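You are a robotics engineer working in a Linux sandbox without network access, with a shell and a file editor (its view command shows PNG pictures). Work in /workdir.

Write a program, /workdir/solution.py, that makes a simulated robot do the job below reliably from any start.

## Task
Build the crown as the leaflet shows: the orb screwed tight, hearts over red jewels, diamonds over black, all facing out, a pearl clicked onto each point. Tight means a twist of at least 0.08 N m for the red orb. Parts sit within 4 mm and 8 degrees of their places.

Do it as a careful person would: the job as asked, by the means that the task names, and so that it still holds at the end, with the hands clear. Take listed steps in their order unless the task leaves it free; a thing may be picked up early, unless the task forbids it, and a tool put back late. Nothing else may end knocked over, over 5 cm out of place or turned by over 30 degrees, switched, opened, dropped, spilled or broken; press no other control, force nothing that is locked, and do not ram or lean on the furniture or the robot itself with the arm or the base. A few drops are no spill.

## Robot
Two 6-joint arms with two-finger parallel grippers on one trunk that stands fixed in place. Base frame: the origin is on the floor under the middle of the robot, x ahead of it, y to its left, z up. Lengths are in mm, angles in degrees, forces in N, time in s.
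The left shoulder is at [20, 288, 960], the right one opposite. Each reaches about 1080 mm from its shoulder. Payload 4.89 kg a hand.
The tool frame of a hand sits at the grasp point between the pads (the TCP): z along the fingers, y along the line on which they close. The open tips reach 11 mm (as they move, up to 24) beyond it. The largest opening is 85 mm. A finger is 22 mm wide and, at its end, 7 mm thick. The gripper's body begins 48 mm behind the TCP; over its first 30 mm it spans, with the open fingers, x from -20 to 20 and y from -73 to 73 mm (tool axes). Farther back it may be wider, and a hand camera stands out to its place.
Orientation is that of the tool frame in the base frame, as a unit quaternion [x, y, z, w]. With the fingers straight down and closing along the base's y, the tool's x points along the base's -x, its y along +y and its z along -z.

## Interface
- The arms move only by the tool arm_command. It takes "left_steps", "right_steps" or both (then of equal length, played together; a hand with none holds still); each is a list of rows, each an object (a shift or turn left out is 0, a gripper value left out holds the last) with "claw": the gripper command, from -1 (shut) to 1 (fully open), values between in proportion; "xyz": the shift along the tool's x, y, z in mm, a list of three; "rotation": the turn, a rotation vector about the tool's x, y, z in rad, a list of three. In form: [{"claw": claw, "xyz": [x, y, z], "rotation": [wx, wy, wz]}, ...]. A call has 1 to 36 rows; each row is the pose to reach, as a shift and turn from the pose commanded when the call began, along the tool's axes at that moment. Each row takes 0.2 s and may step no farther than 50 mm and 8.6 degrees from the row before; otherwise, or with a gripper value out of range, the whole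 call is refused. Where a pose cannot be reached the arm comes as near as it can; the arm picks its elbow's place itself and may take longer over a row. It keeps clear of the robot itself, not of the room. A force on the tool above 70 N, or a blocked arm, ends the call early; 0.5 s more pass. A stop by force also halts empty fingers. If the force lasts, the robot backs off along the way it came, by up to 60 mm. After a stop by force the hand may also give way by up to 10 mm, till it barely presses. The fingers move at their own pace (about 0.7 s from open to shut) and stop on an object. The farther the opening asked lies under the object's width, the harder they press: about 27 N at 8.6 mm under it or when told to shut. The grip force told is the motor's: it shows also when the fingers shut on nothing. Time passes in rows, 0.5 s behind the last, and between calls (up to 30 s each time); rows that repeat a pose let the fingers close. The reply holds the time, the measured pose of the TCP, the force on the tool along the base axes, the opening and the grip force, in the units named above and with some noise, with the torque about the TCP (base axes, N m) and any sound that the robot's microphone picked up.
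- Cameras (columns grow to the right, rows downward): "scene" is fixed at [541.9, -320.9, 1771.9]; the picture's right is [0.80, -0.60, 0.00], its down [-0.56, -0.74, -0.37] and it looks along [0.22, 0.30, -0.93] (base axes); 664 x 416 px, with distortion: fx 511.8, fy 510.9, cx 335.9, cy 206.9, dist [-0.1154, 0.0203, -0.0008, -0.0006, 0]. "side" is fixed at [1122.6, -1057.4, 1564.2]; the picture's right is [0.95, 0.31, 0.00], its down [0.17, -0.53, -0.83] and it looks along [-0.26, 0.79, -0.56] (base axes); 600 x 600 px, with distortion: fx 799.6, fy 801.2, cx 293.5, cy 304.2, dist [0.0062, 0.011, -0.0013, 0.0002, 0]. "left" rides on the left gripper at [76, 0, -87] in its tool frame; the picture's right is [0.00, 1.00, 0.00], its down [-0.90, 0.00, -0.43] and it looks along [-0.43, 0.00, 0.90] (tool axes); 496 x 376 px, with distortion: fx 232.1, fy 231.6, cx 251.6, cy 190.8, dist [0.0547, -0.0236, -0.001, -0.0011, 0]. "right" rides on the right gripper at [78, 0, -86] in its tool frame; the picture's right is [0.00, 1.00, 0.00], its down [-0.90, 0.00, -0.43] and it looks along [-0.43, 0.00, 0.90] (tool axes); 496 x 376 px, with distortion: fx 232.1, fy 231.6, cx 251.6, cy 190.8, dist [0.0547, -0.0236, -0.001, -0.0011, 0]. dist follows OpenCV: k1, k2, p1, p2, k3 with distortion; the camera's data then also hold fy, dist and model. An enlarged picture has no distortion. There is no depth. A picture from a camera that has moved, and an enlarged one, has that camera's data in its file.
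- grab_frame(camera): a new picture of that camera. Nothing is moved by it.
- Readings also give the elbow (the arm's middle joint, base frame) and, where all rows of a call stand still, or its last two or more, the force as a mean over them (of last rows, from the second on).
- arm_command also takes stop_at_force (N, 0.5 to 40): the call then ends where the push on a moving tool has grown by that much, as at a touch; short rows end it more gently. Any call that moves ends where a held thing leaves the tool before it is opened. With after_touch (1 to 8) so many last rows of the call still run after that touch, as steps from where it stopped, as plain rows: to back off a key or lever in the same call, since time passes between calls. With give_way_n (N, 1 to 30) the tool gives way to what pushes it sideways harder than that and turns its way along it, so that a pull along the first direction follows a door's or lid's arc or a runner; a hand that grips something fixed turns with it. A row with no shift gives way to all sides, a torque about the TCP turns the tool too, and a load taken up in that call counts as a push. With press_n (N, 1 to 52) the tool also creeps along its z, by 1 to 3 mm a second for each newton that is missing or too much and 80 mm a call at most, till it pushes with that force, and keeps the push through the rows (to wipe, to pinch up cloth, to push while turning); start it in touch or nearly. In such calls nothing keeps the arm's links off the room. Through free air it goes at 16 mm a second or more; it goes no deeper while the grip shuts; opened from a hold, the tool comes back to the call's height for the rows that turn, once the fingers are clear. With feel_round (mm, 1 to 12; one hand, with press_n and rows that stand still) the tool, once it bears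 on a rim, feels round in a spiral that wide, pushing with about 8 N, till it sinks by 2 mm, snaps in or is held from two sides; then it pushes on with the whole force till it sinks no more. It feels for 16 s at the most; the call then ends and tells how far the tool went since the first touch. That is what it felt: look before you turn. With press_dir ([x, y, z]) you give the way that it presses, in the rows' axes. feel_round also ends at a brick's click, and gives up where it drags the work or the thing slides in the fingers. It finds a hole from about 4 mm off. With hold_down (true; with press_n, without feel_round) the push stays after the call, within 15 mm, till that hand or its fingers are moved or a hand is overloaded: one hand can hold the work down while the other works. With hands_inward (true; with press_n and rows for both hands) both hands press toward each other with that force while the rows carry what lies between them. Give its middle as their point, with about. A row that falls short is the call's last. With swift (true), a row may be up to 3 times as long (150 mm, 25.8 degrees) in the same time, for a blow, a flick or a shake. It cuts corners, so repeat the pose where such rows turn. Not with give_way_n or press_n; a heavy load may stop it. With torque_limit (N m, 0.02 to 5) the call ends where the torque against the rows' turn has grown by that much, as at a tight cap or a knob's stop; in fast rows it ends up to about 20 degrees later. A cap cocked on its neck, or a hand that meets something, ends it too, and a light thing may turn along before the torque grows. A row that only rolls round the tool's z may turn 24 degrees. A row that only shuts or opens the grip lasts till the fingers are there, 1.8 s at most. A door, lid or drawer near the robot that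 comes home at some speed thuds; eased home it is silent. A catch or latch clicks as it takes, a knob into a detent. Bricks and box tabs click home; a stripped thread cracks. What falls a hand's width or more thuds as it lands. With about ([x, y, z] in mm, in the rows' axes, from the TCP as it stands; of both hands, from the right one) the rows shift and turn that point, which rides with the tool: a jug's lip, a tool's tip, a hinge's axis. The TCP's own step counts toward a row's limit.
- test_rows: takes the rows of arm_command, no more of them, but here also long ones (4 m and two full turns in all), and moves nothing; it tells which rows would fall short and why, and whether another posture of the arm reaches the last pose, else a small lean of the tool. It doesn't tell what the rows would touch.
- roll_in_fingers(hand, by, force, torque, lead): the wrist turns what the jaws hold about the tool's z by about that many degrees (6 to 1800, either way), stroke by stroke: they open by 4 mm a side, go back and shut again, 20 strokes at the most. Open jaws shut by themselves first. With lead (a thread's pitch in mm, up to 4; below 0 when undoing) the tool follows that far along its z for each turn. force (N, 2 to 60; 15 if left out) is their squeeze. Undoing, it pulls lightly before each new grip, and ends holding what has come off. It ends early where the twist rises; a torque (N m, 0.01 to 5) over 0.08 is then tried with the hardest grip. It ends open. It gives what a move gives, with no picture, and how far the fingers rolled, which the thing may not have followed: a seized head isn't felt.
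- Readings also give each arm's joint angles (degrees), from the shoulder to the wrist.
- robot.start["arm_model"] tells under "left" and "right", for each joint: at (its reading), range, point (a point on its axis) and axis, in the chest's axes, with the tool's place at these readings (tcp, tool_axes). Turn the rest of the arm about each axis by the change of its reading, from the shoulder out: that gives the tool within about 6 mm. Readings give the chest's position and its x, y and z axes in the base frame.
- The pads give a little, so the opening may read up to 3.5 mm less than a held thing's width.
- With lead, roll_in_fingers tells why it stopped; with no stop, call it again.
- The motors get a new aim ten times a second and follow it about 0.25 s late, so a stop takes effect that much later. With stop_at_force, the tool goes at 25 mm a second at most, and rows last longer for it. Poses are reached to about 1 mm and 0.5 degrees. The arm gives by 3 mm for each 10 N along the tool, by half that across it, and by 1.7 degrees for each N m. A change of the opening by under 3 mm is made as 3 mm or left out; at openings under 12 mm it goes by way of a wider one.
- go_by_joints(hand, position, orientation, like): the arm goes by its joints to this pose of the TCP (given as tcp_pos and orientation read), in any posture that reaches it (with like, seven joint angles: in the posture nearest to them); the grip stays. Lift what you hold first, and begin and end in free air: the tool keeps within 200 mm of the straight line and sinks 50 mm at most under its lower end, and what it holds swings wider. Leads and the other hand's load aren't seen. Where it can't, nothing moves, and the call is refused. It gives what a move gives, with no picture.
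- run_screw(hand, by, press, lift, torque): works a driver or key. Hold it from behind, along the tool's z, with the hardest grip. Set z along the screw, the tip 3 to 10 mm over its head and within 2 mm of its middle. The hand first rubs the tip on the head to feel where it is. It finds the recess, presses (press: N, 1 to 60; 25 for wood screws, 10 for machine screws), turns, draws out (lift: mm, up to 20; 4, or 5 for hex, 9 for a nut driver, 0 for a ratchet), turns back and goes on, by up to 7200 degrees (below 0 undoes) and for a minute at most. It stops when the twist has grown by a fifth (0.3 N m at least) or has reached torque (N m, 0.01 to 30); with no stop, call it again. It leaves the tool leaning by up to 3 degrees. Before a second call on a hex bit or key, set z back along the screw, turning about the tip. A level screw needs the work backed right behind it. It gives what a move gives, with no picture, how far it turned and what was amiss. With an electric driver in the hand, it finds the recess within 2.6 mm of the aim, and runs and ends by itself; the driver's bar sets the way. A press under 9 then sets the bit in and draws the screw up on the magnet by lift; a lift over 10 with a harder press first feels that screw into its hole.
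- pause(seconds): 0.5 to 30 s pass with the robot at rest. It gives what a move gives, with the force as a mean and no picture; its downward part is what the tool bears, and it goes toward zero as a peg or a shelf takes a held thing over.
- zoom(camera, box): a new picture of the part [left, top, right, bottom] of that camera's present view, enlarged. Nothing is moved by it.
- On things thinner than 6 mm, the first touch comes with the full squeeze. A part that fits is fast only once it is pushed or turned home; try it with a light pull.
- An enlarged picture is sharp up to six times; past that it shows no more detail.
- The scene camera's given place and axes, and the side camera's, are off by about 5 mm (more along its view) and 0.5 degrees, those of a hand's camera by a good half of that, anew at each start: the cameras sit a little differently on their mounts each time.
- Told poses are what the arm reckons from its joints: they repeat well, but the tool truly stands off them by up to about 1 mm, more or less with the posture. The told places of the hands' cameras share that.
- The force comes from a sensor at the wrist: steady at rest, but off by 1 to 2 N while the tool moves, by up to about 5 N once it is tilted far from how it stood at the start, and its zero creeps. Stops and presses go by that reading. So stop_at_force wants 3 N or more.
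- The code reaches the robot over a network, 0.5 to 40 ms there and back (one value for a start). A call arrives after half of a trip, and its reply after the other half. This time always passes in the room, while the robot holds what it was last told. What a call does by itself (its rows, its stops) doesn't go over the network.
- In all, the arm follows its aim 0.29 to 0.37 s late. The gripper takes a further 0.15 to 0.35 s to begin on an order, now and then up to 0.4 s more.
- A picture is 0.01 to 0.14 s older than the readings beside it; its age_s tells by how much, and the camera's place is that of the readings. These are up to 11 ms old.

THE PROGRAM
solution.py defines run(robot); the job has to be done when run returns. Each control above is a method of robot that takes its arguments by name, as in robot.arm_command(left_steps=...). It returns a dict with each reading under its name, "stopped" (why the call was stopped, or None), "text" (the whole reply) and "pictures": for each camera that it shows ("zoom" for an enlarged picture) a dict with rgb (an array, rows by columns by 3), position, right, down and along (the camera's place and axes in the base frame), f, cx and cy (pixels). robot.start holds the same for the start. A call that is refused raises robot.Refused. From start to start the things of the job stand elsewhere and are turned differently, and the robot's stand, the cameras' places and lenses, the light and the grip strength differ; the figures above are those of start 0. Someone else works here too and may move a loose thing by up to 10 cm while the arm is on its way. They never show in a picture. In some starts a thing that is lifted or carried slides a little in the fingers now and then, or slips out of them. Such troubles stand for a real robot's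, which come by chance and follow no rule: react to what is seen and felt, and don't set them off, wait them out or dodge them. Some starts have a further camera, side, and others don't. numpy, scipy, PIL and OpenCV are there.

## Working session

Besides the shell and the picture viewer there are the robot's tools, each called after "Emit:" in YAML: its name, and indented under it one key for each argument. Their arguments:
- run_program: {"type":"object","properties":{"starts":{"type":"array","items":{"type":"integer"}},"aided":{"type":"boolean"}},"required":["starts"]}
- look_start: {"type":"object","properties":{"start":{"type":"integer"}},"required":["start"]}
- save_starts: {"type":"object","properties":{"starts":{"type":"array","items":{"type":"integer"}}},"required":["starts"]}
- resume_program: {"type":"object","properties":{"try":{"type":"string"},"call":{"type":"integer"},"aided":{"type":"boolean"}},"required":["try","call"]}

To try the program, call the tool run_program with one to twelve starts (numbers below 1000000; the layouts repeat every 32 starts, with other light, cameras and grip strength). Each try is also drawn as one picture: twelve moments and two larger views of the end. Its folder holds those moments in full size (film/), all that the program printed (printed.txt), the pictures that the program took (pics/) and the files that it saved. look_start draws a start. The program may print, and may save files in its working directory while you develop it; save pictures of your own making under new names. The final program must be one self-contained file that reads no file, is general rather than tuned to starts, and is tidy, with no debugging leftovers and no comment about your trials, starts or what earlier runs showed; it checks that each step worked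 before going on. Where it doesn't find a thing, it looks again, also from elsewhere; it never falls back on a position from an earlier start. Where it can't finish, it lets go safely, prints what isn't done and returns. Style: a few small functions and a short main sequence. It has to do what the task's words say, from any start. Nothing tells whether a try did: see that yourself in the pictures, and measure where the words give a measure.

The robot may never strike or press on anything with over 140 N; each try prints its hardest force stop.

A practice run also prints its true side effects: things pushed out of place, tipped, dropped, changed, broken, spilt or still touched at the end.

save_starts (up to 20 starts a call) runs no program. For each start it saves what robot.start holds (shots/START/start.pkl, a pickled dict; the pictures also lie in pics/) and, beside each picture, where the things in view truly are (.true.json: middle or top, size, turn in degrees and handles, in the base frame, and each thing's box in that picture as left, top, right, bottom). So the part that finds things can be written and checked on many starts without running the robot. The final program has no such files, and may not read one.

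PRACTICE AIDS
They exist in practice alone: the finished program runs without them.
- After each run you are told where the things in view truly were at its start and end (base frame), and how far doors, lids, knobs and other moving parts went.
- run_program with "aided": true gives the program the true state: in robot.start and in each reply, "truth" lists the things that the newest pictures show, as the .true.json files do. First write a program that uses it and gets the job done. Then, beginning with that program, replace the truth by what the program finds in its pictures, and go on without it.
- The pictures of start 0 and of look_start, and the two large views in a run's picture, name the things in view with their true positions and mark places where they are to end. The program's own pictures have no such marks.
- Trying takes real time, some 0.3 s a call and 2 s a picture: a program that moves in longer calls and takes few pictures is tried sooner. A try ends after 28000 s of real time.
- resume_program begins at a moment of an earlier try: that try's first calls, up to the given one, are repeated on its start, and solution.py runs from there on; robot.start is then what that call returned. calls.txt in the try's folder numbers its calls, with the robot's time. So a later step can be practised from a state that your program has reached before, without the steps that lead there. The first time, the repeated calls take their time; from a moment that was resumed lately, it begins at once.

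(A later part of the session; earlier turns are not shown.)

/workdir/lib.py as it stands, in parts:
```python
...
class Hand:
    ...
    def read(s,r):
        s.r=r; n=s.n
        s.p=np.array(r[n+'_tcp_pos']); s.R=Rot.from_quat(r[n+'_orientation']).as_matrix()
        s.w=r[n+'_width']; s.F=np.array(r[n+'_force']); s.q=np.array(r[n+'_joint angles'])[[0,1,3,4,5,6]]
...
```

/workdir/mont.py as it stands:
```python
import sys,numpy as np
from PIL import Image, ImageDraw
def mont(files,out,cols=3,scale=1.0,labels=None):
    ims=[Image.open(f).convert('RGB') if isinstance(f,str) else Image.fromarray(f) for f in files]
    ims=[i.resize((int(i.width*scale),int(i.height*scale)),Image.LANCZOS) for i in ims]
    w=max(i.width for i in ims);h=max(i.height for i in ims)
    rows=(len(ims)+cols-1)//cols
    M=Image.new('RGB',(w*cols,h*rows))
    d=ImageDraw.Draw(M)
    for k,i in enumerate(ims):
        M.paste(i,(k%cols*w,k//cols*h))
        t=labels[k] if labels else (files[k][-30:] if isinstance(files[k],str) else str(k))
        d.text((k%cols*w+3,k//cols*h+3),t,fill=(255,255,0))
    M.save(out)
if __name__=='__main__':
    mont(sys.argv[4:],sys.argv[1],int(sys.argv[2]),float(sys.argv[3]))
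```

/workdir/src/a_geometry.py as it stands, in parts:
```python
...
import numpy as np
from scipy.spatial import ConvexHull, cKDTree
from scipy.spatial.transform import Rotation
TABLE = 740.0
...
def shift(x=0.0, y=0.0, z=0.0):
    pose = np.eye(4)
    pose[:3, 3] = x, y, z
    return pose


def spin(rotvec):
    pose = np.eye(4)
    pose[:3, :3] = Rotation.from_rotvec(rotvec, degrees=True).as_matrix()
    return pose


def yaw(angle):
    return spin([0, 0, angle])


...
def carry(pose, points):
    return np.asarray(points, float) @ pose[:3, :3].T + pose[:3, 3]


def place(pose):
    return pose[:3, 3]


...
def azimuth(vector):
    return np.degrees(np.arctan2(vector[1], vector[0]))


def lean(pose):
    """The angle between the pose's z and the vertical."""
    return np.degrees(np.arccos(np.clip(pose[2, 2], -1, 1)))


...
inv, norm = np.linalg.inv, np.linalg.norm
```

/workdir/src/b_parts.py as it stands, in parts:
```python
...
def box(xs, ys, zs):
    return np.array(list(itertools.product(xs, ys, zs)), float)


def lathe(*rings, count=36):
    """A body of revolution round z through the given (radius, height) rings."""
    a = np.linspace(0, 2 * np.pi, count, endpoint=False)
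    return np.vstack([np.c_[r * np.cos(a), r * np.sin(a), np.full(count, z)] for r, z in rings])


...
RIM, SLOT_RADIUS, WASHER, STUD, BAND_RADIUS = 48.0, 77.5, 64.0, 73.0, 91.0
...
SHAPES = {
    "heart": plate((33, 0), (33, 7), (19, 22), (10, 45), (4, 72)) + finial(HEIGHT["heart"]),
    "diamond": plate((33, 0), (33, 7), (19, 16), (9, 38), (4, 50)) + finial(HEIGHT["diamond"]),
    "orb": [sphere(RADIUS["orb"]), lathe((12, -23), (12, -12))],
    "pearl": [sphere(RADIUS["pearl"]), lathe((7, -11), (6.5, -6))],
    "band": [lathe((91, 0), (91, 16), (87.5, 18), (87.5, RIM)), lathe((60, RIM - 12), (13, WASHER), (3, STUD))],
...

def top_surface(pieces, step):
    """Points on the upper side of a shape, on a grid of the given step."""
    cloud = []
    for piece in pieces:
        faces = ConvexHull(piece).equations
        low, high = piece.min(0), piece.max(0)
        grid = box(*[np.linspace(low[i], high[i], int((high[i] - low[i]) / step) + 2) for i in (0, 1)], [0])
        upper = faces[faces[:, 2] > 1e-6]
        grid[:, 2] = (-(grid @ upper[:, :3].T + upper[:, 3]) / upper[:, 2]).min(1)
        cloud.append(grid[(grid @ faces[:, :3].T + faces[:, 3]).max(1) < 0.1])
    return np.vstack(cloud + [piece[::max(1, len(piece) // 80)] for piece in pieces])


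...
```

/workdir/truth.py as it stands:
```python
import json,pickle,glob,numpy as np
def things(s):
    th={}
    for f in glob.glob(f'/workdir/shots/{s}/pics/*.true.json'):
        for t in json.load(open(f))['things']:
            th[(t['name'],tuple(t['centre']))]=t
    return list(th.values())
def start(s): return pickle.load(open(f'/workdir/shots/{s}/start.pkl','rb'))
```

View /workdir/v/a.png

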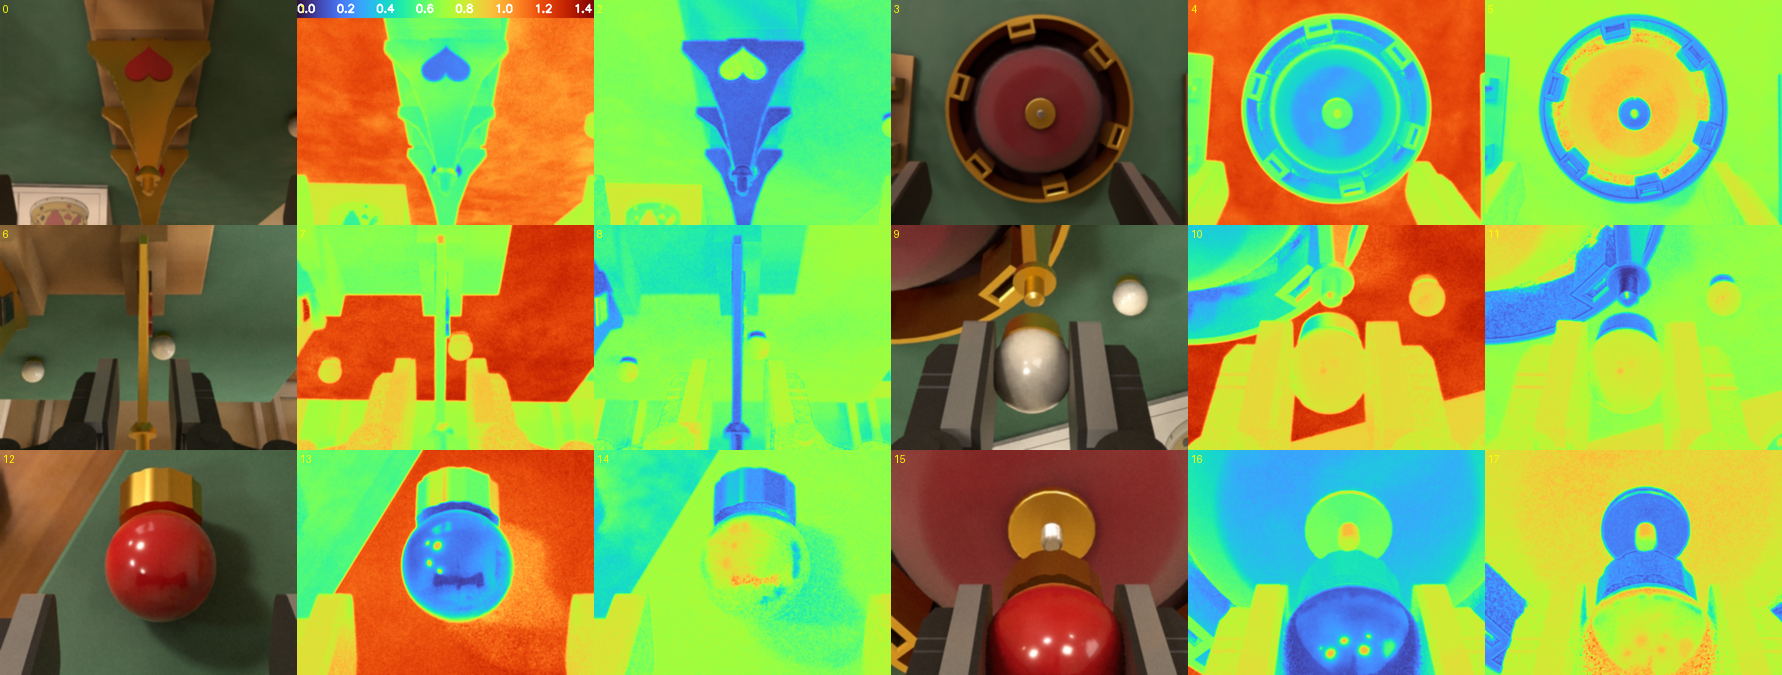

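```bash
cd /workdir && cat > src/d_sight.py <<'E'


# ---------------------------------------------------------------- pictures

# For each material the bounds of green / red, of blue / green and of the brightness.
MATERIALS = {
    "cloth": ((1.08, 9), (0, 9), (15, 300)),
    "gold": ((0.3, 9), (0, 0.38), (15, 300)),
    "wood": ((0.45, 0.85), (0, 0.7), (25, 300)),
    "red": ((0, 0.45), (0.45, 9), (25, 300)),
    "white": ((0.78, 1.1), (0.68, 1.2), (75, 300)),
    "black": ((0.75, 9), (0.6, 9), (0, 45)),
    "pad": ((0.78, 1.1), (0.68, 1.2), (45, 300)),
}


def likeness(rgb, material):
    """How much these colours are those of the material, from 0 to 1."""
    red, green, blue = np.moveaxis(rgb + 4, -1, 0)
    result = 1.0
    for value, (low, high), soft in zip((green / red, blue / green, rgb.max(-1)), MATERIALS[material], (0.1, 0.14, 20)):
        result = result * np.clip(np.minimum(value - low if low else soft, high - value) / soft + 0.5, 0, 1)
    return result


class Picture:
    def __init__(self, data, correction=(0, 0, 0)):
        self.rgb = cv2.GaussianBlur(data["rgb"].astype(np.float32), (0, 0), 0.6)
        self.axes = np.array([data["right"], data["down"], data["along"]])
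        self.eye = data["position"] + np.dot(correction, self.axes)
        self.focal, self.middle = np.array([data["f"], data.get("fy", data["f"])]), np.array([data["cx"], data["cy"]])
        self.distortion = data.get("dist", np.zeros(5))

    def project(self, points):
        seen = (points - self.eye) @ self.axes.T
        flat = np.clip(seen[..., :2] / np.maximum(seen[..., 2:], 1), -1.3, 1.3)
        square = (flat ** 2).sum(-1, keepdims=True)
        k1, k2, p1, p2, _ = self.distortion
        bent = flat * (1 + k1 * square + k2 * square ** 2 + 2 * flat @ [[p2], [p1]]) + square * [p2, p1]
        return bent * self.focal + self.middle

    def sample(self, pixels):
        """The colours at a table of pixel places; black outside the picture."""
        return cv2.remap(self.rgb, pixels.astype(np.float32), None, cv2.INTER_LINEAR)

    def share(self, points, material):
        return likeness(self.sample(self.project(points)[None]), material).mean()


class Plan:
    """A picture redrawn as a map of the level at some height over the table."""

    def __init__(self, picture, height, middle=(850, 0), extent=(450, 750), step=2.0):
        xs, ys = [np.arange(m - e, m + e, step) for m, e in zip(middle, extent)]
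        self.points = np.stack(np.meshgrid(xs, ys, [TABLE + height], indexing="ij"), -1)[:, :, 0]
        self.rgb, self.step = picture.sample(picture.project(self.points)), step

    def mask(self, material):
        return likeness(self.rgb, material).astype(np.float32)

    def mean(self, material, zone, size, angle=0):
        """For each place, the material's share of the zone(x, y) laid there at this angle."""
        span = np.arange(-(size // self.step), size // self.step + 1) * self.step
        grid = carry(yaw(-angle), box(span, span, [0])).reshape(len(span), len(span), 3)
        kernel = zone(grid[..., 0], grid[..., 1]).astype(np.float32)
        return cv2.filter2D(self.mask(material), -1, kernel / kernel.sum(), borderType=cv2.BORDER_CONSTANT)

    def ring(self, material, inner, outer):
        return self.mean(material, lambda x, y: (inner <= np.hypot(x, y)) & (np.hypot(x, y) <= outer), outer)

    def peaks(self, score, least, spacing):
        """The cells of the highest scores, best first."""
        score, found = score.copy(), []
        while score.max() > least:
            found.append(np.unravel_index(score.argmax(), score.shape))
            score[norm(self.points - self.points[found[-1]], axis=-1) < spacing] = 0
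        return found
E
cat > t_survey.py <<'E'
import sys,time
exec(''.join(open('/workdir/src/'+f).read() for f in('a_geometry.py','b_parts.py','c_arm.py','d_sight.py')))
import truth as T
np.set_printoptions(linewidth=200,suppress=True,precision=2)
def scores(pic):
    out={}
    P=Plan(pic,RIM); out['band']=P,P.ring('red',16,50)*P.ring('gold',72,90),100
    P=Plan(pic,11); out['pearl']=P,P.ring('white',0,6)*P.ring('cloth',12,22),20
    P=Plan(pic,15); out['orb']=P,P.ring('red',0,11)*P.ring('cloth',18,30),30
    P=Plan(pic,10,step=3.)
    far=lambda x,y:np.maximum(abs(x)-105,abs(y)-36)
    S=np.array([P.mean('wood',lambda x,y:far(x,y)<0,130,a)*P.mean('cloth',lambda x,y:abs(far(x,y)-8)<6,130,a) for a in range(0,180,5)])
    out['block']=P,S.max(0),150
    return out
if __name__=='__main__':
  for s in range(32):
    pic=Picture(T.start(s)['pictures']['scene']); th=T.things(s); t0=time.time()
    line=''
    for k,(P,S,sp) in scores(pic).items():
        tr=np.array([t['centre'][:2] for t in th if {'band':'crown band','pearl':'pearl','orb':'red orb','block':'slotted block'}[k]==t['name']]).reshape(-1,2)
        hit=[];fal=[0];err=[0]
        for c in P.peaks(S,.1,sp):
            d=norm(tr-P.points[c][:2],axis=1).min(initial=999)
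            (hit if d<28 else fal).append(round(float(S[c]),2))
            if d<28: err.append(d)
        line+=' | %s %d/%d min %.2f false %.2f e%d'%(k,len(hit),len(tr),min(hit,default=0),max(fal),max(err))
    print(s,line,round(time.time()-t0,1))
E
python3 t_survey.py
```

```text
0  | band 1/1 min 0.28 false 0.00 e2 | pearl 6/6 min 0.97 false 0.58 e9 | orb 1/1 min 0.80 false 0.00 e10 | block 1/1 min 0.84 false 0.85 e4 1.8
1  | band 1/1 min 0.33 false 0.00 e7 | pearl 7/6 min 0.20 false 0.63 e18 | orb 1/1 min 0.63 false 0.39 e20 | block 1/1 min 0.85 false 0.70 e9 1.9
2  | band 1/1 min 0.26 false 0.00 e9 | pearl 6/6 min 0.92 false 0.54 e5 | orb 1/1 min 0.74 false 0.36 e2 | block 2/2 min 0.84 false 0.55 e6 2.0
3  | band 1/1 min 0.31 false 0.00 e10 | pearl 6/6 min 0.93 false 0.57 e8 | orb 1/1 min 0.63 false 0.35 e9 | block 1/1 min 0.81 false 0.85 e7 1.8
4  | band 1/1 min 0.18 false 0.00 e6 | pearl 6/6 min 0.93 false 0.56 e8 | orb 1/1 min 0.59 false 0.11 e2 | block 2/2 min 0.75 false 0.49 e6 1.7
5  | band 1/1 min 0.39 false 0.00 e7 | pearl 5/6 min 0.96 false 0.81 e5 | orb 1/1 min 0.74 false 0.36 e4 | block 1/1 min 0.81 false 0.76 e3 2.1
6  | band 1/1 min 0.35 false 0.00 e4 | pearl 6/6 min 0.92 false 0.56 e11 | orb 1/1 min 0.70 false 0.39 e7 | block 1/1 min 0.82 false 0.79 e4 1.7
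7  | band 1/1 min 0.31 false 0.00 e7 | pearl 6/6 min 0.61 false 0.56 e2 | orb 0/1 min 0.00 false 0.00 e0 | block 1/1 min 0.83 false 0.85 e1 1.9
8  | band 1/1 min 0.36 false 0.00 e8 | pearl 6/6 min 0.68 false 0.69 e13 | orb 1/1 min 0.72 false 0.00 e9 | block 1/1 min 0.77 false 0.73 e10 1.9
9  | band 1/1 min 0.34 false 0.00 e1 | pearl 7/6 min 0.11 false 0.75 e23 | orb 1/1 min 0.63 false 0.33 e6 | block 1/1 min 0.77 false 0.72 e5 2.2
10  | band 1/1 min 0.44 false 0.00 e9 | pearl 6/6 min 0.31 false 0.58 e17 | orb 1/1 min 0.66 false 0.36 e20 | block 1/1 min 0.81 false 0.76 e9 1.8
11  | band 1/1 min 0.14 false 0.00 e16 | pearl 7/6 min 0.37 false 0.55 e25 | orb 1/1 min 0.71 false 0.38 e9 | block 2/2 min 0.84 false 0.52 e16 2.0
12  | band 1/1 min 0.14 false 0.00 e7 | pearl 6/6 min 0.99 false 0.57 e10 | orb 1/1 min 0.75 false 0.40 e14 | block 1/1 min 0.86 false 0.87 e7 2.2
13  | band 1/1 min 0.36 false 0.00 e7 | pearl 6/6 min 0.81 false 0.57 e7 | orb 1/1 min 0.71 false 0.37 e7 | block 2/2 min 0.68 false 0.42 e5 1.8
14  | band 1/1 min 0.17 false 0.00 e14 | pearl 6/6 min 1.00 false 0.59 e9 | orb 1/1 min 0.76 false 0.40 e10 | block 1/1 min 0.84 false 0.87 e8 1.9
15  | band 1/1 min 0.40 false 0.00 e2 | pearl 6/6 min 0.99 false 0.65 e5 | orb 1/1 min 0.64 false 0.00 e10 | block 1/1 min 0.85 false 0.83 e2 1.7
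16  | band 1/1 min 0.18 false 0.00 e12 | pearl 6/6 min 0.98 false 0.56 e19 | orb 1/1 min 0.78 false 0.38 e16 | block 2/2 min 0.84 false 0.41 e14 1.8
17  | band 1/1 min 0.35 false 0.00 e8 | pearl 6/6 min 0.97 false 0.58 e3 | orb 1/1 min 0.73 false 0.35 e8 | block 2/2 min 0.73 false 0.40 e2 1.9
18  | band 1/1 min 0.23 false 0.00 e12 | pearl 6/6 min 0.99 false 0.59 e4 | orb 1/1 min 0.75 false 0.40 e4 | block 1/1 min 0.87 false 0.87 e5 1.9
19  | band 1/1 min 0.32 false 0.00 e8 | pearl 6/6 min 0.92 false 0.59 e10 | orb 1/1 min 0.69 false 0.38 e9 | block 1/1 min 0.85 false 0.89 e6 1.9
20  | band 1/1 min 0.29 false 0.00 e0 | pearl 6/6 min 0.93 false 0.60 e6 | orb 1/1 min 0.76 false 0.37 e8 | block 1/1 min 0.74 false 0.87 e3 1.7
21  | band 1/1 min 0.32 false 0.00 e4 | pearl 6/6 min 0.88 false 0.61 e13 | orb 1/1 min 0.70 false 0.36 e2 | block 1/1 min 0.80 false 0.74 e10 2.0
22  | band 1/1 min 0.35 false 0.00 e8 | pearl 6/6 min 0.93 false 0.57 e15 | orb 1/1 min 0.62 false 0.36 e7 | block 2/2 min 0.80 false 0.54 e10 1.8
23  | band 1/1 min 0.29 false 0.00 e19 | pearl 6/6 min 0.96 false 0.61 e20 | orb 1/1 min 0.60 false 0.40 e13 | block 0/0 min 0.00 false 0.84 e0 1.6
24  | band 1/1 min 0.33 false 0.00 e1 | pearl 6/6 min 0.99 false 0.59 e11 | orb 1/1 min 0.75 false 0.41 e7 | block 2/2 min 0.84 false 0.49 e8 2.2
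25  | band 1/1 min 0.41 false 0.00 e10 | pearl 6/6 min 0.19 false 0.74 e25 | orb 1/1 min 0.72 false 0.37 e11 | block 2/2 min 0.77 false 0.38 e10 2.1
26  | band 1/1 min 0.28 false 0.00 e7 | pearl 7/6 min 0.25 false 0.58 e21 | orb 1/1 min 0.77 false 0.40 e13 | block 1/1 min 0.90 false 0.94 e10 1.9
27  | band 1/1 min 0.27 false 0.00 e9 | pearl 6/6 min 0.91 false 0.59 e7 | orb 1/1 min 0.75 false 0.00 e14 | block 1/1 min 0.73 false 0.85 e5 2.0
28  | band 1/1 min 0.26 false 0.00 e13 | pearl 6/6 min 0.92 false 0.73 e18 | orb 1/1 min 0.61 false 0.35 e19 | block 2/2 min 0.76 false 0.50 e15 1.9
29  | band 1/1 min 0.23 false 0.00 e4 | pearl 6/6 min 0.36 false 0.66 e14 | orb 1/1 min 0.76 false 0.38 e5 | block 2/2 min 0.83 false 0.45 e5 1.9
30  | band 1/1 min 0.35 false 0.00 e8 | pearl 6/6 min 0.90 false 0.69 e8 | orb 1/1 min 0.61 false 0.33 e2 | block 1/1 min 0.83 false 0.81 e5 2.0
31  | band 1/1 min 0.34 false 0.00 e10 | pearl 6/6 min 0.92 false 0.56 e7 | orb 1/1 min 0.57 false 0.35 e9 | block 2/2 min 0.76 false 0.56 e7 1.9
```

```bash
cd /workdir && cat > t2.py <<'E'
from t_survey import *
from mont import mont
ims=[]
for s in (1,5,8,9,25,11):
    pic=Picture(T.start(s)['pictures']['scene']); S=scores(pic)
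    im=np.clip(S['pearl'][0].rgb*1.5,0,255).astype(np.uint8).copy()
    for k,col,least in(('pearl',(255,255,0),.4),('orb',(255,0,255),.3),('block',(0,255,255),.4)):
        P,sc,sp=S[k]
        for c in P.peaks(sc,least,sp):
            x,y=(P.points[c][:2]-[400,-750])/2
            cv2.circle(im,(int(y),int(x)),9,col,1); cv2.putText(im,'%.2f'%sc[c],(int(y)+8,int(x)-6),0,.4,col)
    ims.append(im)
mont(ims,'v/a.png',2,1)
E
python3 t2.py
```

```text
(no output)
```

View /workdir/v/a.png

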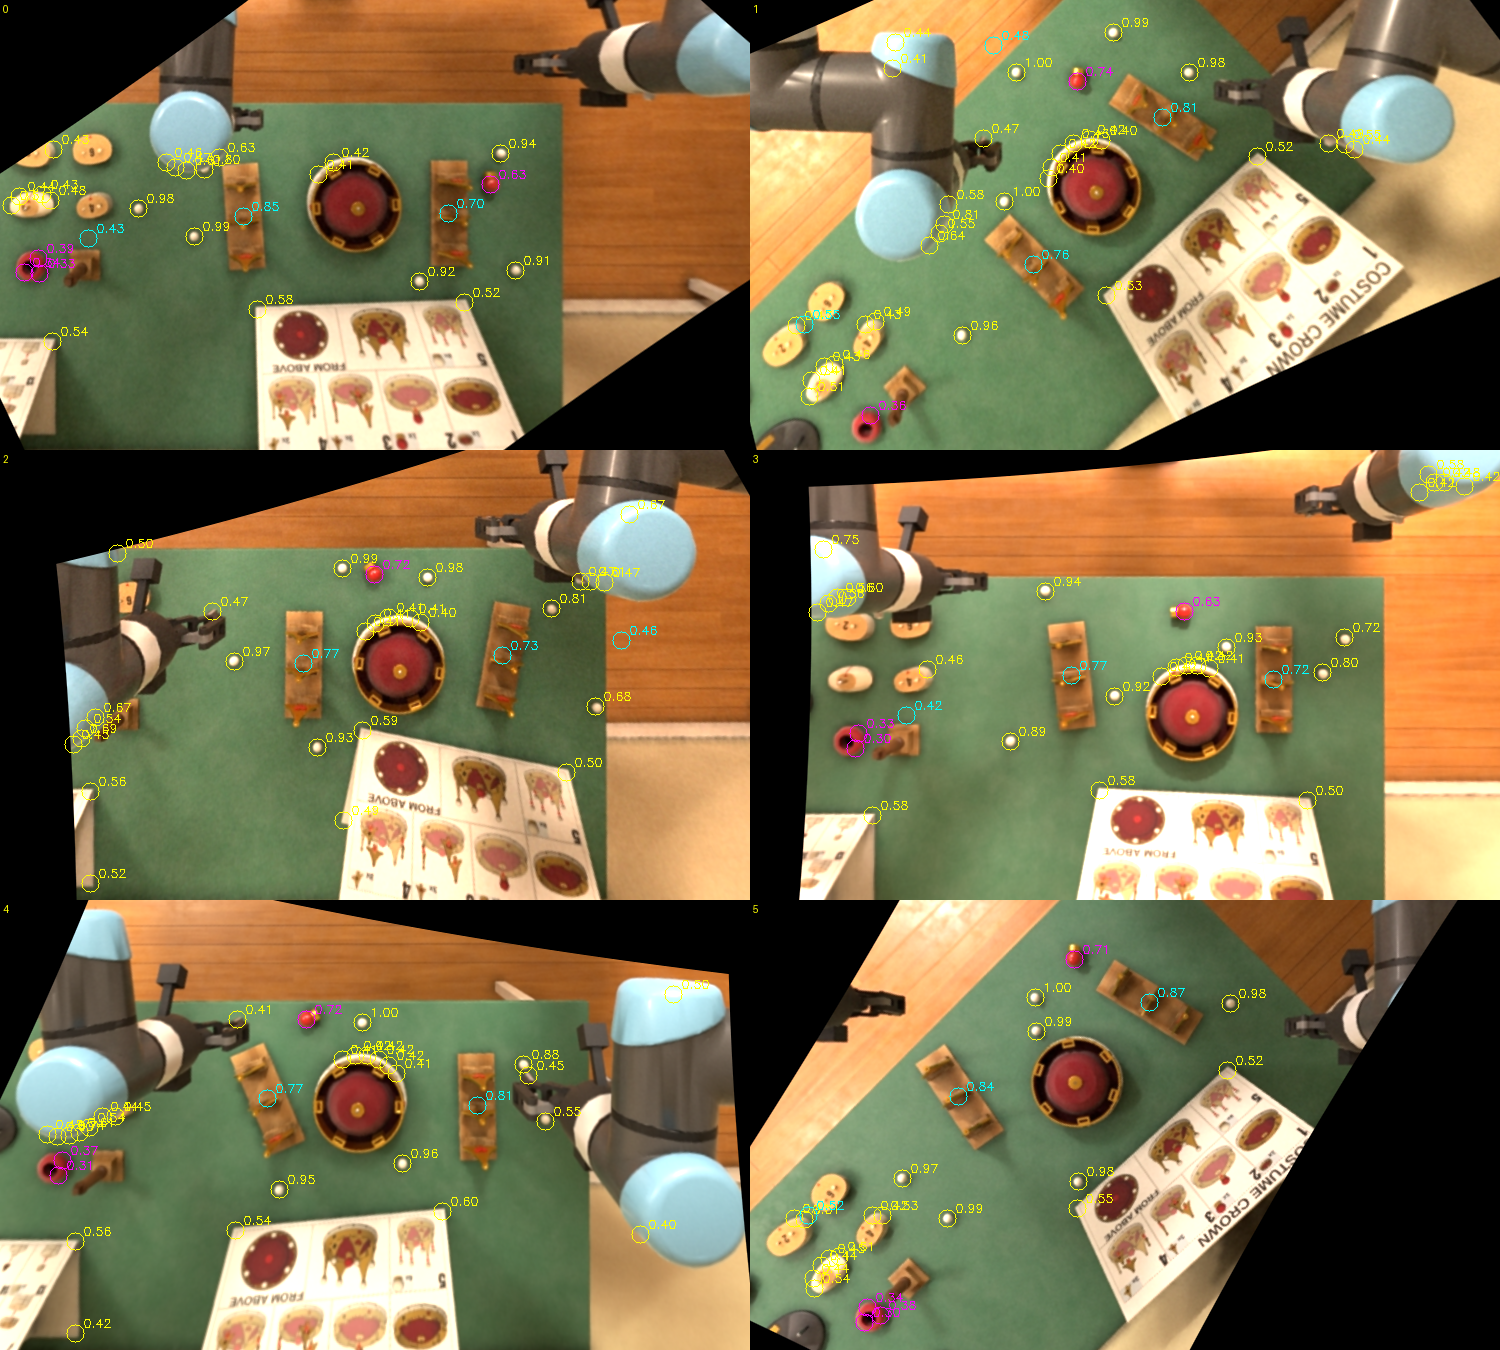

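```bash
cd /workdir && sed -i 's/"cloth": ((1.08, 9), (0, 9), (15, 300))/"cloth": ((1.08, 9), (0.45, 1.0), (15, 300))/' src/d_sight.py && cat >> src/d_sight.py <<'E'


def outline(picture, pose, pieces):
    """Points round the pieces' joint outline: their places on the thing, outward directions and piece numbers."""
    hulls, samples = [], []
    for number, piece in enumerate(pieces):
        pixels = picture.project(carry(pose, piece))
        ring = cv2.convexHull(pixels.astype(np.float32), returnPoints=False)[:, 0]
        sides = pixels[np.roll(ring, -1)] - pixels[ring]
        lengths = norm(sides, axis=1)
        outward = sides[:, ::-1] * [1, -1] / np.maximum(lengths, 1e-9)[:, None]
        hulls.append((outward, (pixels[ring] * outward).sum(1)))
        along = np.interp(np.arange(1, lengths.sum(), 3), np.r_[0, lengths.cumsum()], np.arange(len(ring) + 1))
        side, part = along.astype(int), along[:, None] % 1
        points = piece[ring[side]] * (1 - part) + piece[np.roll(ring, -1)[side]] * part
        samples.append(np.c_[points, outward[side], np.full(len(side), number)])
    samples = np.vstack(samples)
    beyond = picture.project(carry(pose, samples[:, :3])) + samples[:, 3:5]
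    keep = ((beyond > 5) & (beyond < np.array(picture.rgb.shape[1::-1]) - 5)).all(1)
    for outward, offsets in hulls:
        keep &= (beyond @ outward.T - offsets).max(1) > 0
    return samples[keep, :3], samples[keep, 3:5], samples[keep, 5].astype(int)


OFFSETS = np.arange(-45, 45.1, 0.5)


def edges_across(picture, pixels, outward, materials):
    """For each outline point and each of OFFSETS: how well an edge there suits the material's border."""
    strips = picture.sample(pixels[:, None] + OFFSETS[:, None] * outward[:, None])
    change = norm(gaussian_filter1d(strips, 2, axis=1, order=1), axis=-1)
    body = np.zeros_like(change)
    for material in set(materials):
        rows = materials == material
        body[rows] = likeness(strips[rows], material) * strips[rows].max(-1)
    inner, outer = np.roll(body, 5, axis=1), np.roll(body, -5, axis=1)
    suits = np.clip(2 * (inner - outer) / (inner + outer + 20), 0, 1)
    peak = (change >= np.roll(change, 1, axis=1)) & (change > np.roll(change, -1, axis=1))
    return peak * change ** 2 / (change ** 2 + 4) * (0.1 + 0.9 * suits)


def motion(step):
    return shift(*step[:3]) @ spin(step[3:])


def fit(picture, pose, model, spread, pivot=(0, 0, 0)):
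    """Moves the pose till the model's outline lies on the picture's edges; gives it and the share that does.

    spread is how unsure the pose is: along its axes, and about them through the pivot.
    """
    pieces, materials = zip(*model)
    step, spread = np.zeros(6), np.array(spread, float)

    def moved(by):
        return pose @ shift(*pivot) @ motion(by * spread) @ inv(shift(*pivot))

    for blurs in ((14, 10, 7, 5), (5, 3.5, 2.5, 1.8), (1.8, 1.4, 1.1, 1.0)):
        points, outward, numbers = outline(picture, moved(step), pieces)
        if len(points) < 20:
            return pose, 0.0
        pixels = picture.project(carry(moved(step), points))
        slopes = np.array([((picture.project(carry(moved(step + nudge), points)) - pixels) * outward).sum(1)
                           for nudge in 0.01 * np.eye(6)]).T / 0.01
        edges, change = edges_across(picture, pixels, outward, np.array(materials)[numbers]), np.zeros(6)
        for blur in np.repeat(blurs, 6):
            pull = edges * np.exp(-0.5 * ((OFFSETS - (slopes @ change)[:, None]) / blur) ** 2)
            weight = 0.3 / blur ** 2 / (pull.sum(1) + 0.3)
            change = np.linalg.solve((slopes.T * (weight * pull.sum(1))) @ slopes + np.eye(6),
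                                     slopes.T @ (weight * (pull @ OFFSETS)) - step)
        step += change
    return moved(step), pull.max(1).mean()
E
sed -i 's/^from scipy.spatial import ConvexHull, cKDTree/from scipy.ndimage import gaussian_filter1d\nfrom scipy.spatial import ConvexHull, cKDTree/' src/a_geometry.py
python3 - <<'E'
s=open('/workdir/src/b_parts.py').read()
s=s.replace('''def top_surface(''','''def band_top():
    """The faces of the band that look up: the rim, the frames of the slots and the washer."""
    rim = [np.vstack([carry(yaw(a), [[84.5, 0, RIM], [88, 0, RIM]]) for a in (start, start + 6)])
           for start in range(0, 360, 6)]
    frame = [box([72, 74], [-12, 12], [RIM]), box([81.5, 84.5], [-12, 12], [RIM]),
             box([72, 84], [-12, -9.5], [RIM]), box([72, 84], [9.5, 12], [RIM])]
    return rim + [carry(yaw(a), bar) for a in range(0, 360, 60) for bar in frame] + [lathe((13, WASHER))]


# What the cameras look for: pieces with their materials.
MODELS = {
    "heart": [(piece, "gold") for piece in SHAPES["heart"]],
    "diamond": [(piece, "gold") for piece in SHAPES["diamond"]],
    "orb": list(zip(SHAPES["orb"], ("red", "gold"))),
    "pearl": list(zip(SHAPES["pearl"], ("white", "gold"))),
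    "band": [(piece, "gold") for piece in band_top()],
    "block": [(piece, "wood") for piece in SHAPES["block"]],
}


def top_surface(''')
open('/workdir/src/b_parts.py','w').write(s)
E
cat > dev.py <<'E'
import sys,time,pickle,glob,os
exec(''.join(open(f).read() for f in sorted(glob.glob('/workdir/src/[a-z]_*.py'))))
from mont import mont
np.set_printoptions(linewidth=200,suppress=True,precision=2)
def load(f): return pickle.load(open(f,'rb'))
def draw(pic,pose,model,scale=1,gain=1.4,col=(0,255,255),im=None):
    if im is None: im=cv2.resize(np.clip(pic.rgb*gain,0,255).astype(np.uint8),None,fx=scale,fy=scale,interpolation=cv2.INTER_CUBIC)
    pts,_,_=outline(pic,pose,[m[0] for m in model])
    for u,v in (pic.project(carry(pose,pts))+.5)*scale-.5:
        cv2.circle(im,(int(round(u)),int(round(v))),0,col,-1)
    return im
E
cat > t3.py <<'E'
from dev import *
ims=[]
b=[t for t in load('runs/006_start3/c1.pkl')['truth'] if 'crown' in t['name']][0]; print(b)
for f in('c0','c1','c2','c3'):
    pic=Picture(load('runs/006_start3/%s.pkl'%f)); t0=time.time()
    P,q=fit(pic,shift(b['centre'][0]+2,b['centre'][1]-2,740)@yaw(b['yaw']+32),MODELS['band'],(5,5,3,.3,.3,5),(0,0,RIM))
    print(f,place(P),azimuth(P[:3,0]),lean(P),q,time.time()-t0); ims.append(draw(pic,P,MODELS['band'],2))
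mont(ims,'v/a.png',2,1)
E
python3 t3.py
```

```text
{'name': 'crown band', 'centre': [734.0, 4.0, 776.0], 'size': [182.0, 182.0, 73.0], 'yaw': 162.0, 'tilt': 0, 'foot_top_z': [740.0, 813.0]}
c0 [736.18   3.68 738.93] -168.04607954920326 0.07920676111166915 0.5404828292683566 0.09433531761169434
c1 [736.34   3.81 737.75] -167.99543744730272 0.1483468643206482 0.656419254204956 0.14911365509033203
c2 [736.73   4.23 738.03] -166.1705886112071 0.09015967106466438 0.595137681906111 0.09876775741577148
c3 [736.96   3.75 740.55] -167.93246563922554 0.06471336037581776 0.3928017872510583 0.14984393119812012
```

View /workdir/v/a.png

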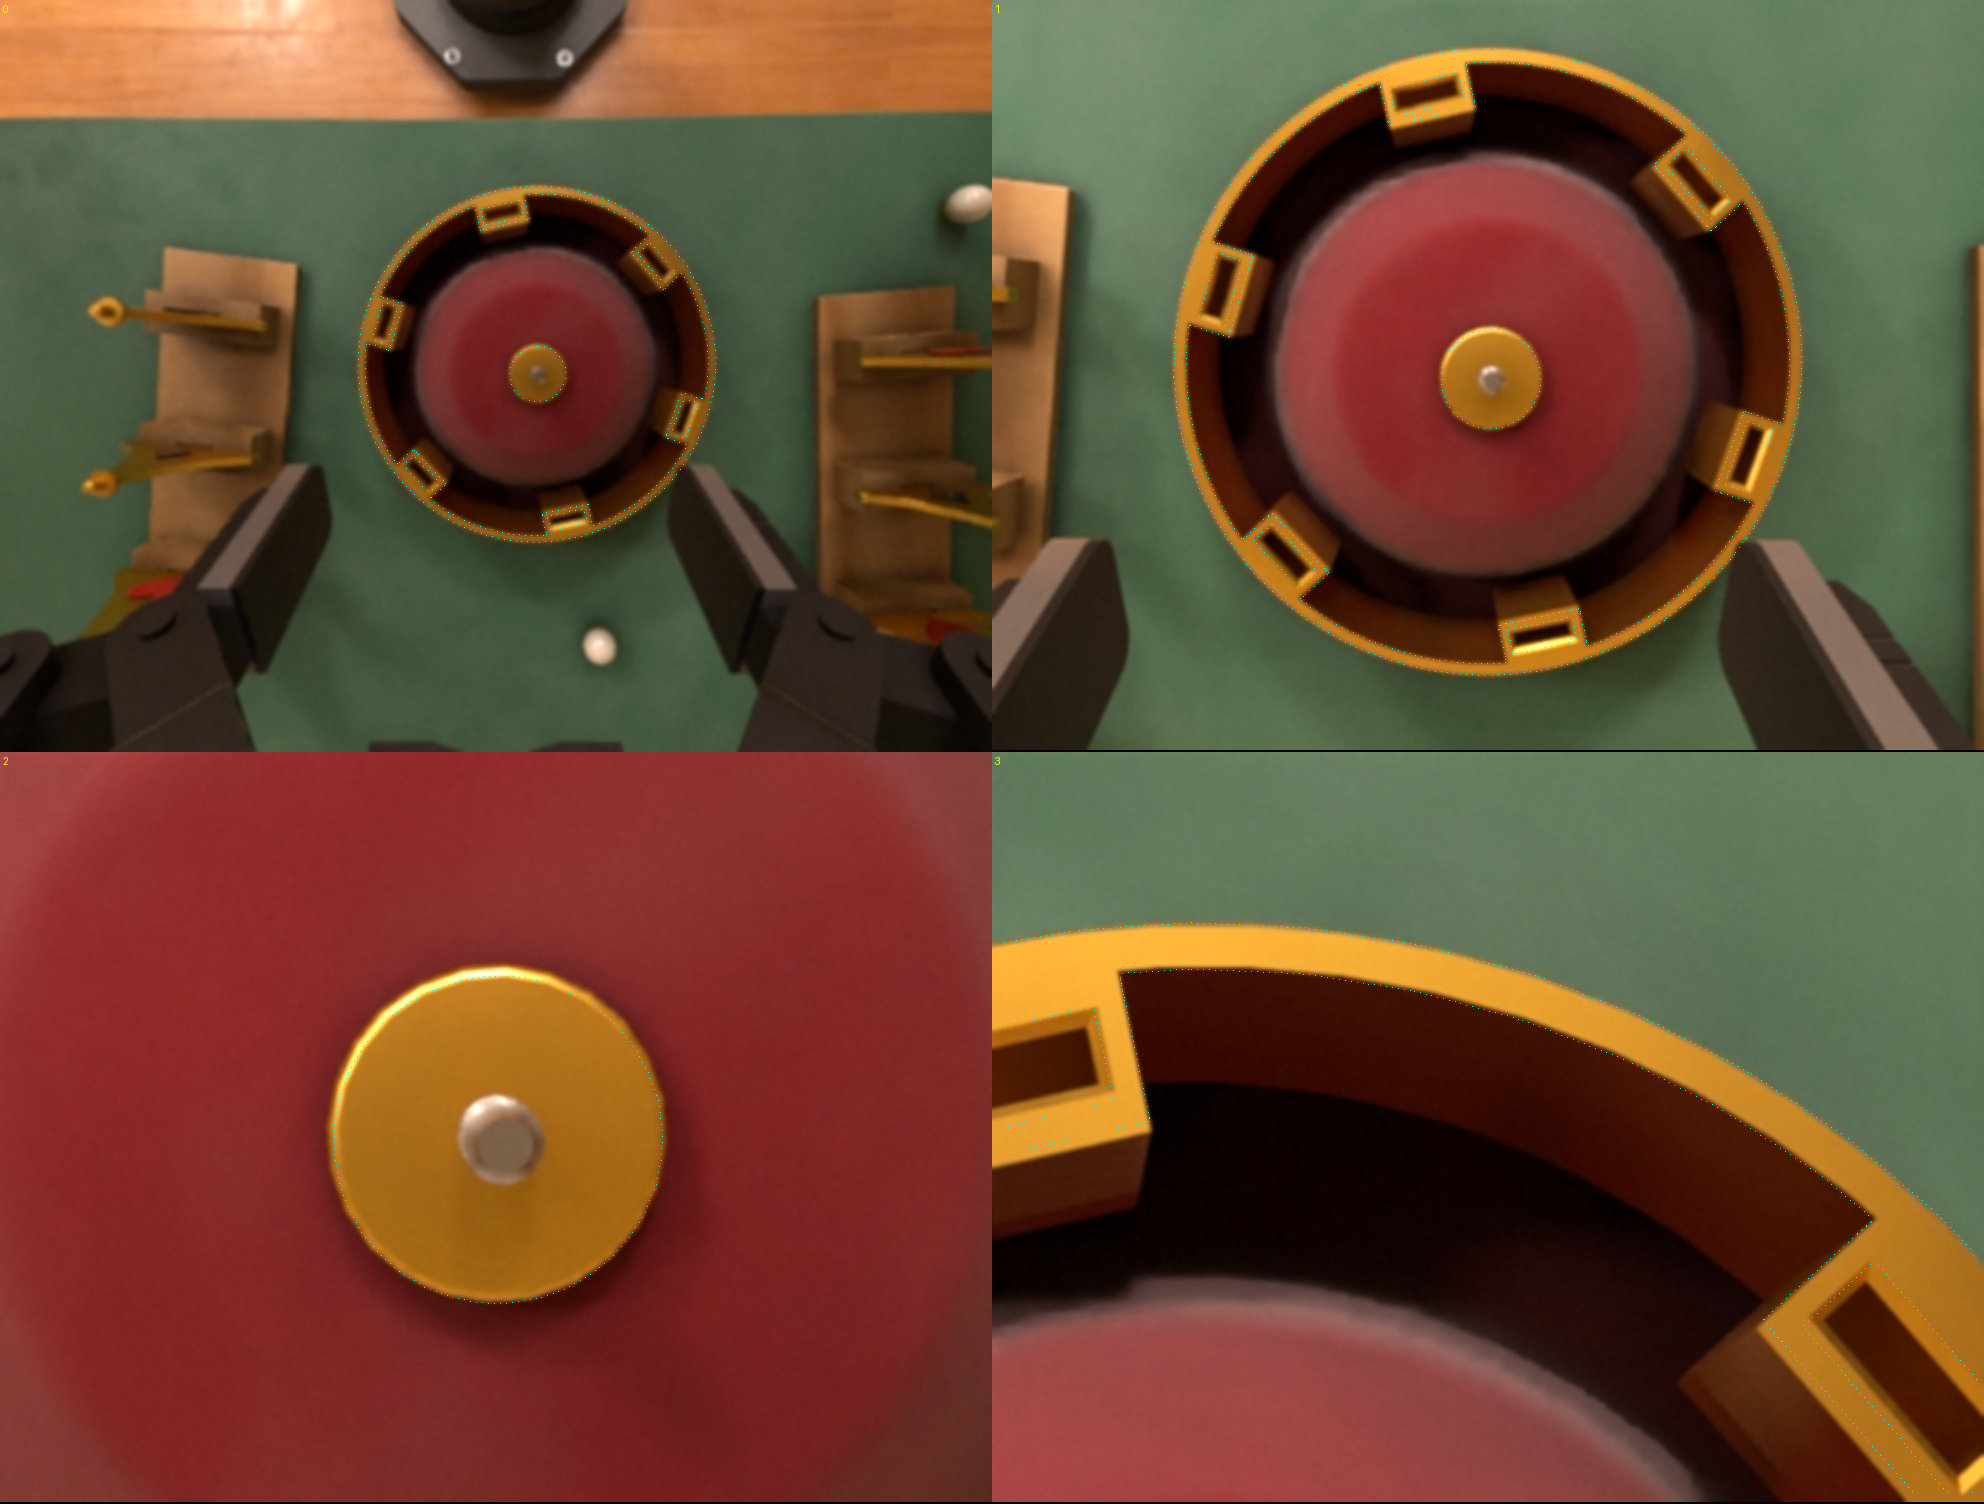

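```bash
cd /workdir && cat >> dev.py <<'E'
def scan(pic,pose,a,b,w=(0,0,0),n=600,least=.12):
    a,b,w=[np.array(v,float) for v in(a,b,w)]
    t=np.linspace(0,1,n); pts=a+t[None,:,None]*(b-a)+np.linspace(-1,1,9)[:,None,None]*w
    s=pic.sample(pic.project(carry(pose,pts))).mean(0); g=norm(gaussian_filter1d(s,3,axis=0,order=1),axis=1)
    k=np.argmax(abs(b-a))
    return [(round(float(pts[4,i,k]),2),round(float(g[i]/g.max()),1)) for i in range(1,n-1) if g[i]>g[i-1] and g[i]>=g[i+1] and g[i]>least*g.max()]
def flat(pic,pose,ax,ay,xr,yr,res=.1,gain=1.4,grid=5,off=(0,0,0)):
    xs=np.arange(*xr,res); ys=np.arange(yr[1],yr[0],-res)
    pts=np.array(off,float)+xs[None,:,None]*np.eye(3)[ax]+ys[:,None,None]*np.eye(3)[ay]
    im=np.clip(pic.sample(pic.project(carry(pose,pts)))*gain,0,255).astype(np.uint8); ov=im.copy()
    for g in range(-200,200,grid):
        x=int(round((g-xr[0])/res)); y=int(round((yr[1]-g)/res))
        cv2.line(ov,(x,0),(x,9999),(0,255,255)); cv2.line(ov,(0,y),(9999,y),(0,255,255))
        cv2.putText(im,str(g),(x+2,11),0,.35,(255,255,255)); cv2.putText(im,str(g),(1,y-2),0,.35,(255,255,255))
    return cv2.addWeighted(im,.8,ov,.2,0)
E
cat > t3.py <<'E'
from dev import *
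pic=Picture(load('runs/006_start3/c1.pkl'))
P,q=fit(pic,shift(736,4,738)@yaw(192),MODELS['band'],(5,5,3,.3,.3,5),(0,0,RIM))
for k in range(6):
    print('rad',scan(pic,P@yaw(60*k),(66,0,RIM),(92,0,RIM),(0,4,0)),'tan',scan(pic,P@yaw(60*k),(77.5,-16,RIM),(77.5,16,RIM),(1,0,0)),'rim',scan(pic,P@yaw(60*k+30),(80,0,RIM),(92,0,RIM),(0,2,0)))
pic=Picture(load('runs/006_start3/c3.pkl'))
for k in (0,1,5):
    print('rad',scan(pic,P@yaw(60*k),(66,0,RIM),(92,0,RIM),(0,4,0)),'tan',scan(pic,P@yaw(60*k),(77.5,-16,RIM),(77.5,16,RIM),(1,0,0)),'rim',scan(pic,P@yaw(60*k+30),(80,0,RIM),(92,0,RIM),(0,2,0)))
ims=[]
for w in(0,20,40,85):
    d=load('runs/005_start3/fz%d.pkl'%w); pic=Picture(d); Tl=shift(*d['tcp']); Tl[:3,:3]=d['R']
    print(w,d['w'],carry(inv(Tl),pic.eye),d['f'])
    print('  y',scan(pic,Tl,(11,-60,0),(11,60,0),(0,0,3),n=1500,least=.25)); print('  z',[scan(pic,Tl,(11,s*(d['w']/2+3.5),-35),(11,s*(d['w']/2+3.5),35),(0,1,0),least=.25) for s in(1,-1)])
    if w in(20,85): ims.append(flat(pic,Tl,1,2,(-56,56),(-32,30),.18,2,5,(11,0,0)))
mont(ims,'v/a.png',2,1)
E
python3 t3.py
```

```text
rad [(66.26, 0.2), (71.08, 1.0), (75.72, 0.9), (80.24, 0.7), (81.32, 0.6), (87.96, 0.7)] tan [(-11.78, 1.0), (-8.25, 0.6), (9.16, 0.7), (11.89, 0.9)] rim [(84.49, 1.0), (88.03, 0.5)]
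rad [(66.26, 0.3), (71.08, 1.0), (75.46, 1.0), (80.15, 0.8), (88.05, 0.7)] tan [(-12.1, 0.8), (-8.73, 0.6), (7.77, 1.0), (9.48, 0.3), (11.62, 0.7)] rim [(84.45, 1.0), (87.95, 0.6), (88.09, 0.6)]
rad [(70.95, 0.7), (75.2, 1.0), (79.85, 0.7), (88.01, 0.7)] tan [(-12.1, 0.6), (-8.68, 0.6), (7.72, 1.0), (9.48, 0.4), (11.67, 0.7)] rim [(84.45, 1.0), (88.01, 0.9)]
rad [(70.86, 0.3), (75.12, 0.5), (79.54, 1.0), (81.63, 0.7), (87.96, 0.4)] tan [(-11.89, 0.9), (-8.95, 0.8), (-8.68, 0.8), (8.09, 1.0), (11.78, 1.0)] rim [(84.49, 0.8), (87.99, 1.0)]
rad [(70.99, 0.4), (75.03, 0.5), (79.67, 1.0), (81.63, 0.6), (87.92, 0.3)] tan [(-11.62, 0.8), (-9.54, 0.3), (-7.83, 1.0), (8.41, 0.8), (11.99, 0.7)] rim [(84.45, 1.0), (84.57, 1.0), (87.95, 0.6)]
rad [(71.04, 0.9), (75.33, 0.9), (79.89, 1.0), (87.83, 0.5)] tan [(-11.62, 0.6), (-9.48, 0.5), (-7.72, 1.0), (9.27, 0.5), (12.05, 0.6)] rim [(84.49, 1.0), (88.01, 0.6)]
rad [(71.34, 1.0), (72.08, 0.2), (75.03, 0.3), (75.85, 0.6), (80.37, 0.4), (81.71, 0.3), (85.84, 0.2), (88.01, 0.2)] tan [(-11.89, 1.0), (-9.7, 0.4), (-8.52, 0.6), (-0.19, 0.3)] rim []
rad [] tan [] rim []
rad [(71.6, 0.9), (75.29, 0.6), (75.98, 0.4), (80.54, 1.0), (82.32, 0.2), (83.19, 0.2), (84.06, 0.2), (84.88, 0.2), (85.75, 0.2), (86.62, 0.2), (87.44, 0.2), (88.27, 0.3), (89.14, 0.2)] tan [(-10.55, 0.2), (-9.59, 0.6), (-8.31, 1.0), (8.41, 0.4), (9.43, 0.3), (11.62, 0.6)] rim [(84.97, 1.0), (88.23, 0.5)]
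0 0.0 [ 76.23   0.5  -86.25] 477.5
  y [(-12.37, 0.3), (-6.2, 0.9), (-1.0, 0.9), (0.52, 0.9), (5.4, 1.0), (11.65, 0.4)]
  z [[(-17.7, 1.0), (-16.65, 0.9), (18.06, 0.8)], [(-18.29, 0.5), (-16.54, 1.0), (18.17, 0.7)]]
20 20.4 [ 76.23   0.5  -86.25] 477.5
  y [(-23.02, 0.4), (-17.49, 0.9), (-12.29, 0.9), (-8.53, 0.4), (7.97, 0.3), (11.49, 0.9), (16.69, 1.0), (22.29, 0.4)]
  z [[(-18.41, 0.9), (-16.3, 0.8), (18.17, 1.0)], [(-20.16, 0.5), (-18.87, 0.4), (-16.3, 1.0), (18.29, 1.0)]]
40 40.4 [ 76.23   0.5  -86.25] 477.5
  y [(-55.76, 0.3), (-54.88, 0.3), (-32.62, 0.4), (-27.66, 0.9), (-22.45, 0.9), (-16.93, 0.3), (21.65, 1.0), (26.86, 1.0), (31.74, 0.5)]
  z [[(-20.16, 0.8), (-18.06, 0.6), (16.42, 1.0)], [(-21.79, 0.4), (-17.94, 0.6), (16.65, 0.5), (23.78, 0.9), (34.42, 1.0)]]
85 85.2 [ 76.23   0.4  -86.25] 477.5
  y [(-55.68, 0.3), (-54.8, 0.3), (-50.63, 0.5), (-45.43, 0.8), (44.23, 1.0), (49.43, 0.8)]
  z [[(-20.74, 0.6), (-18.87, 0.6), (-17.7, 0.6), (4.85, 1.0), (15.02, 0.3)], [(-19.11, 1.0), (-17.35, 1.0), (5.32, 0.9)]]
```

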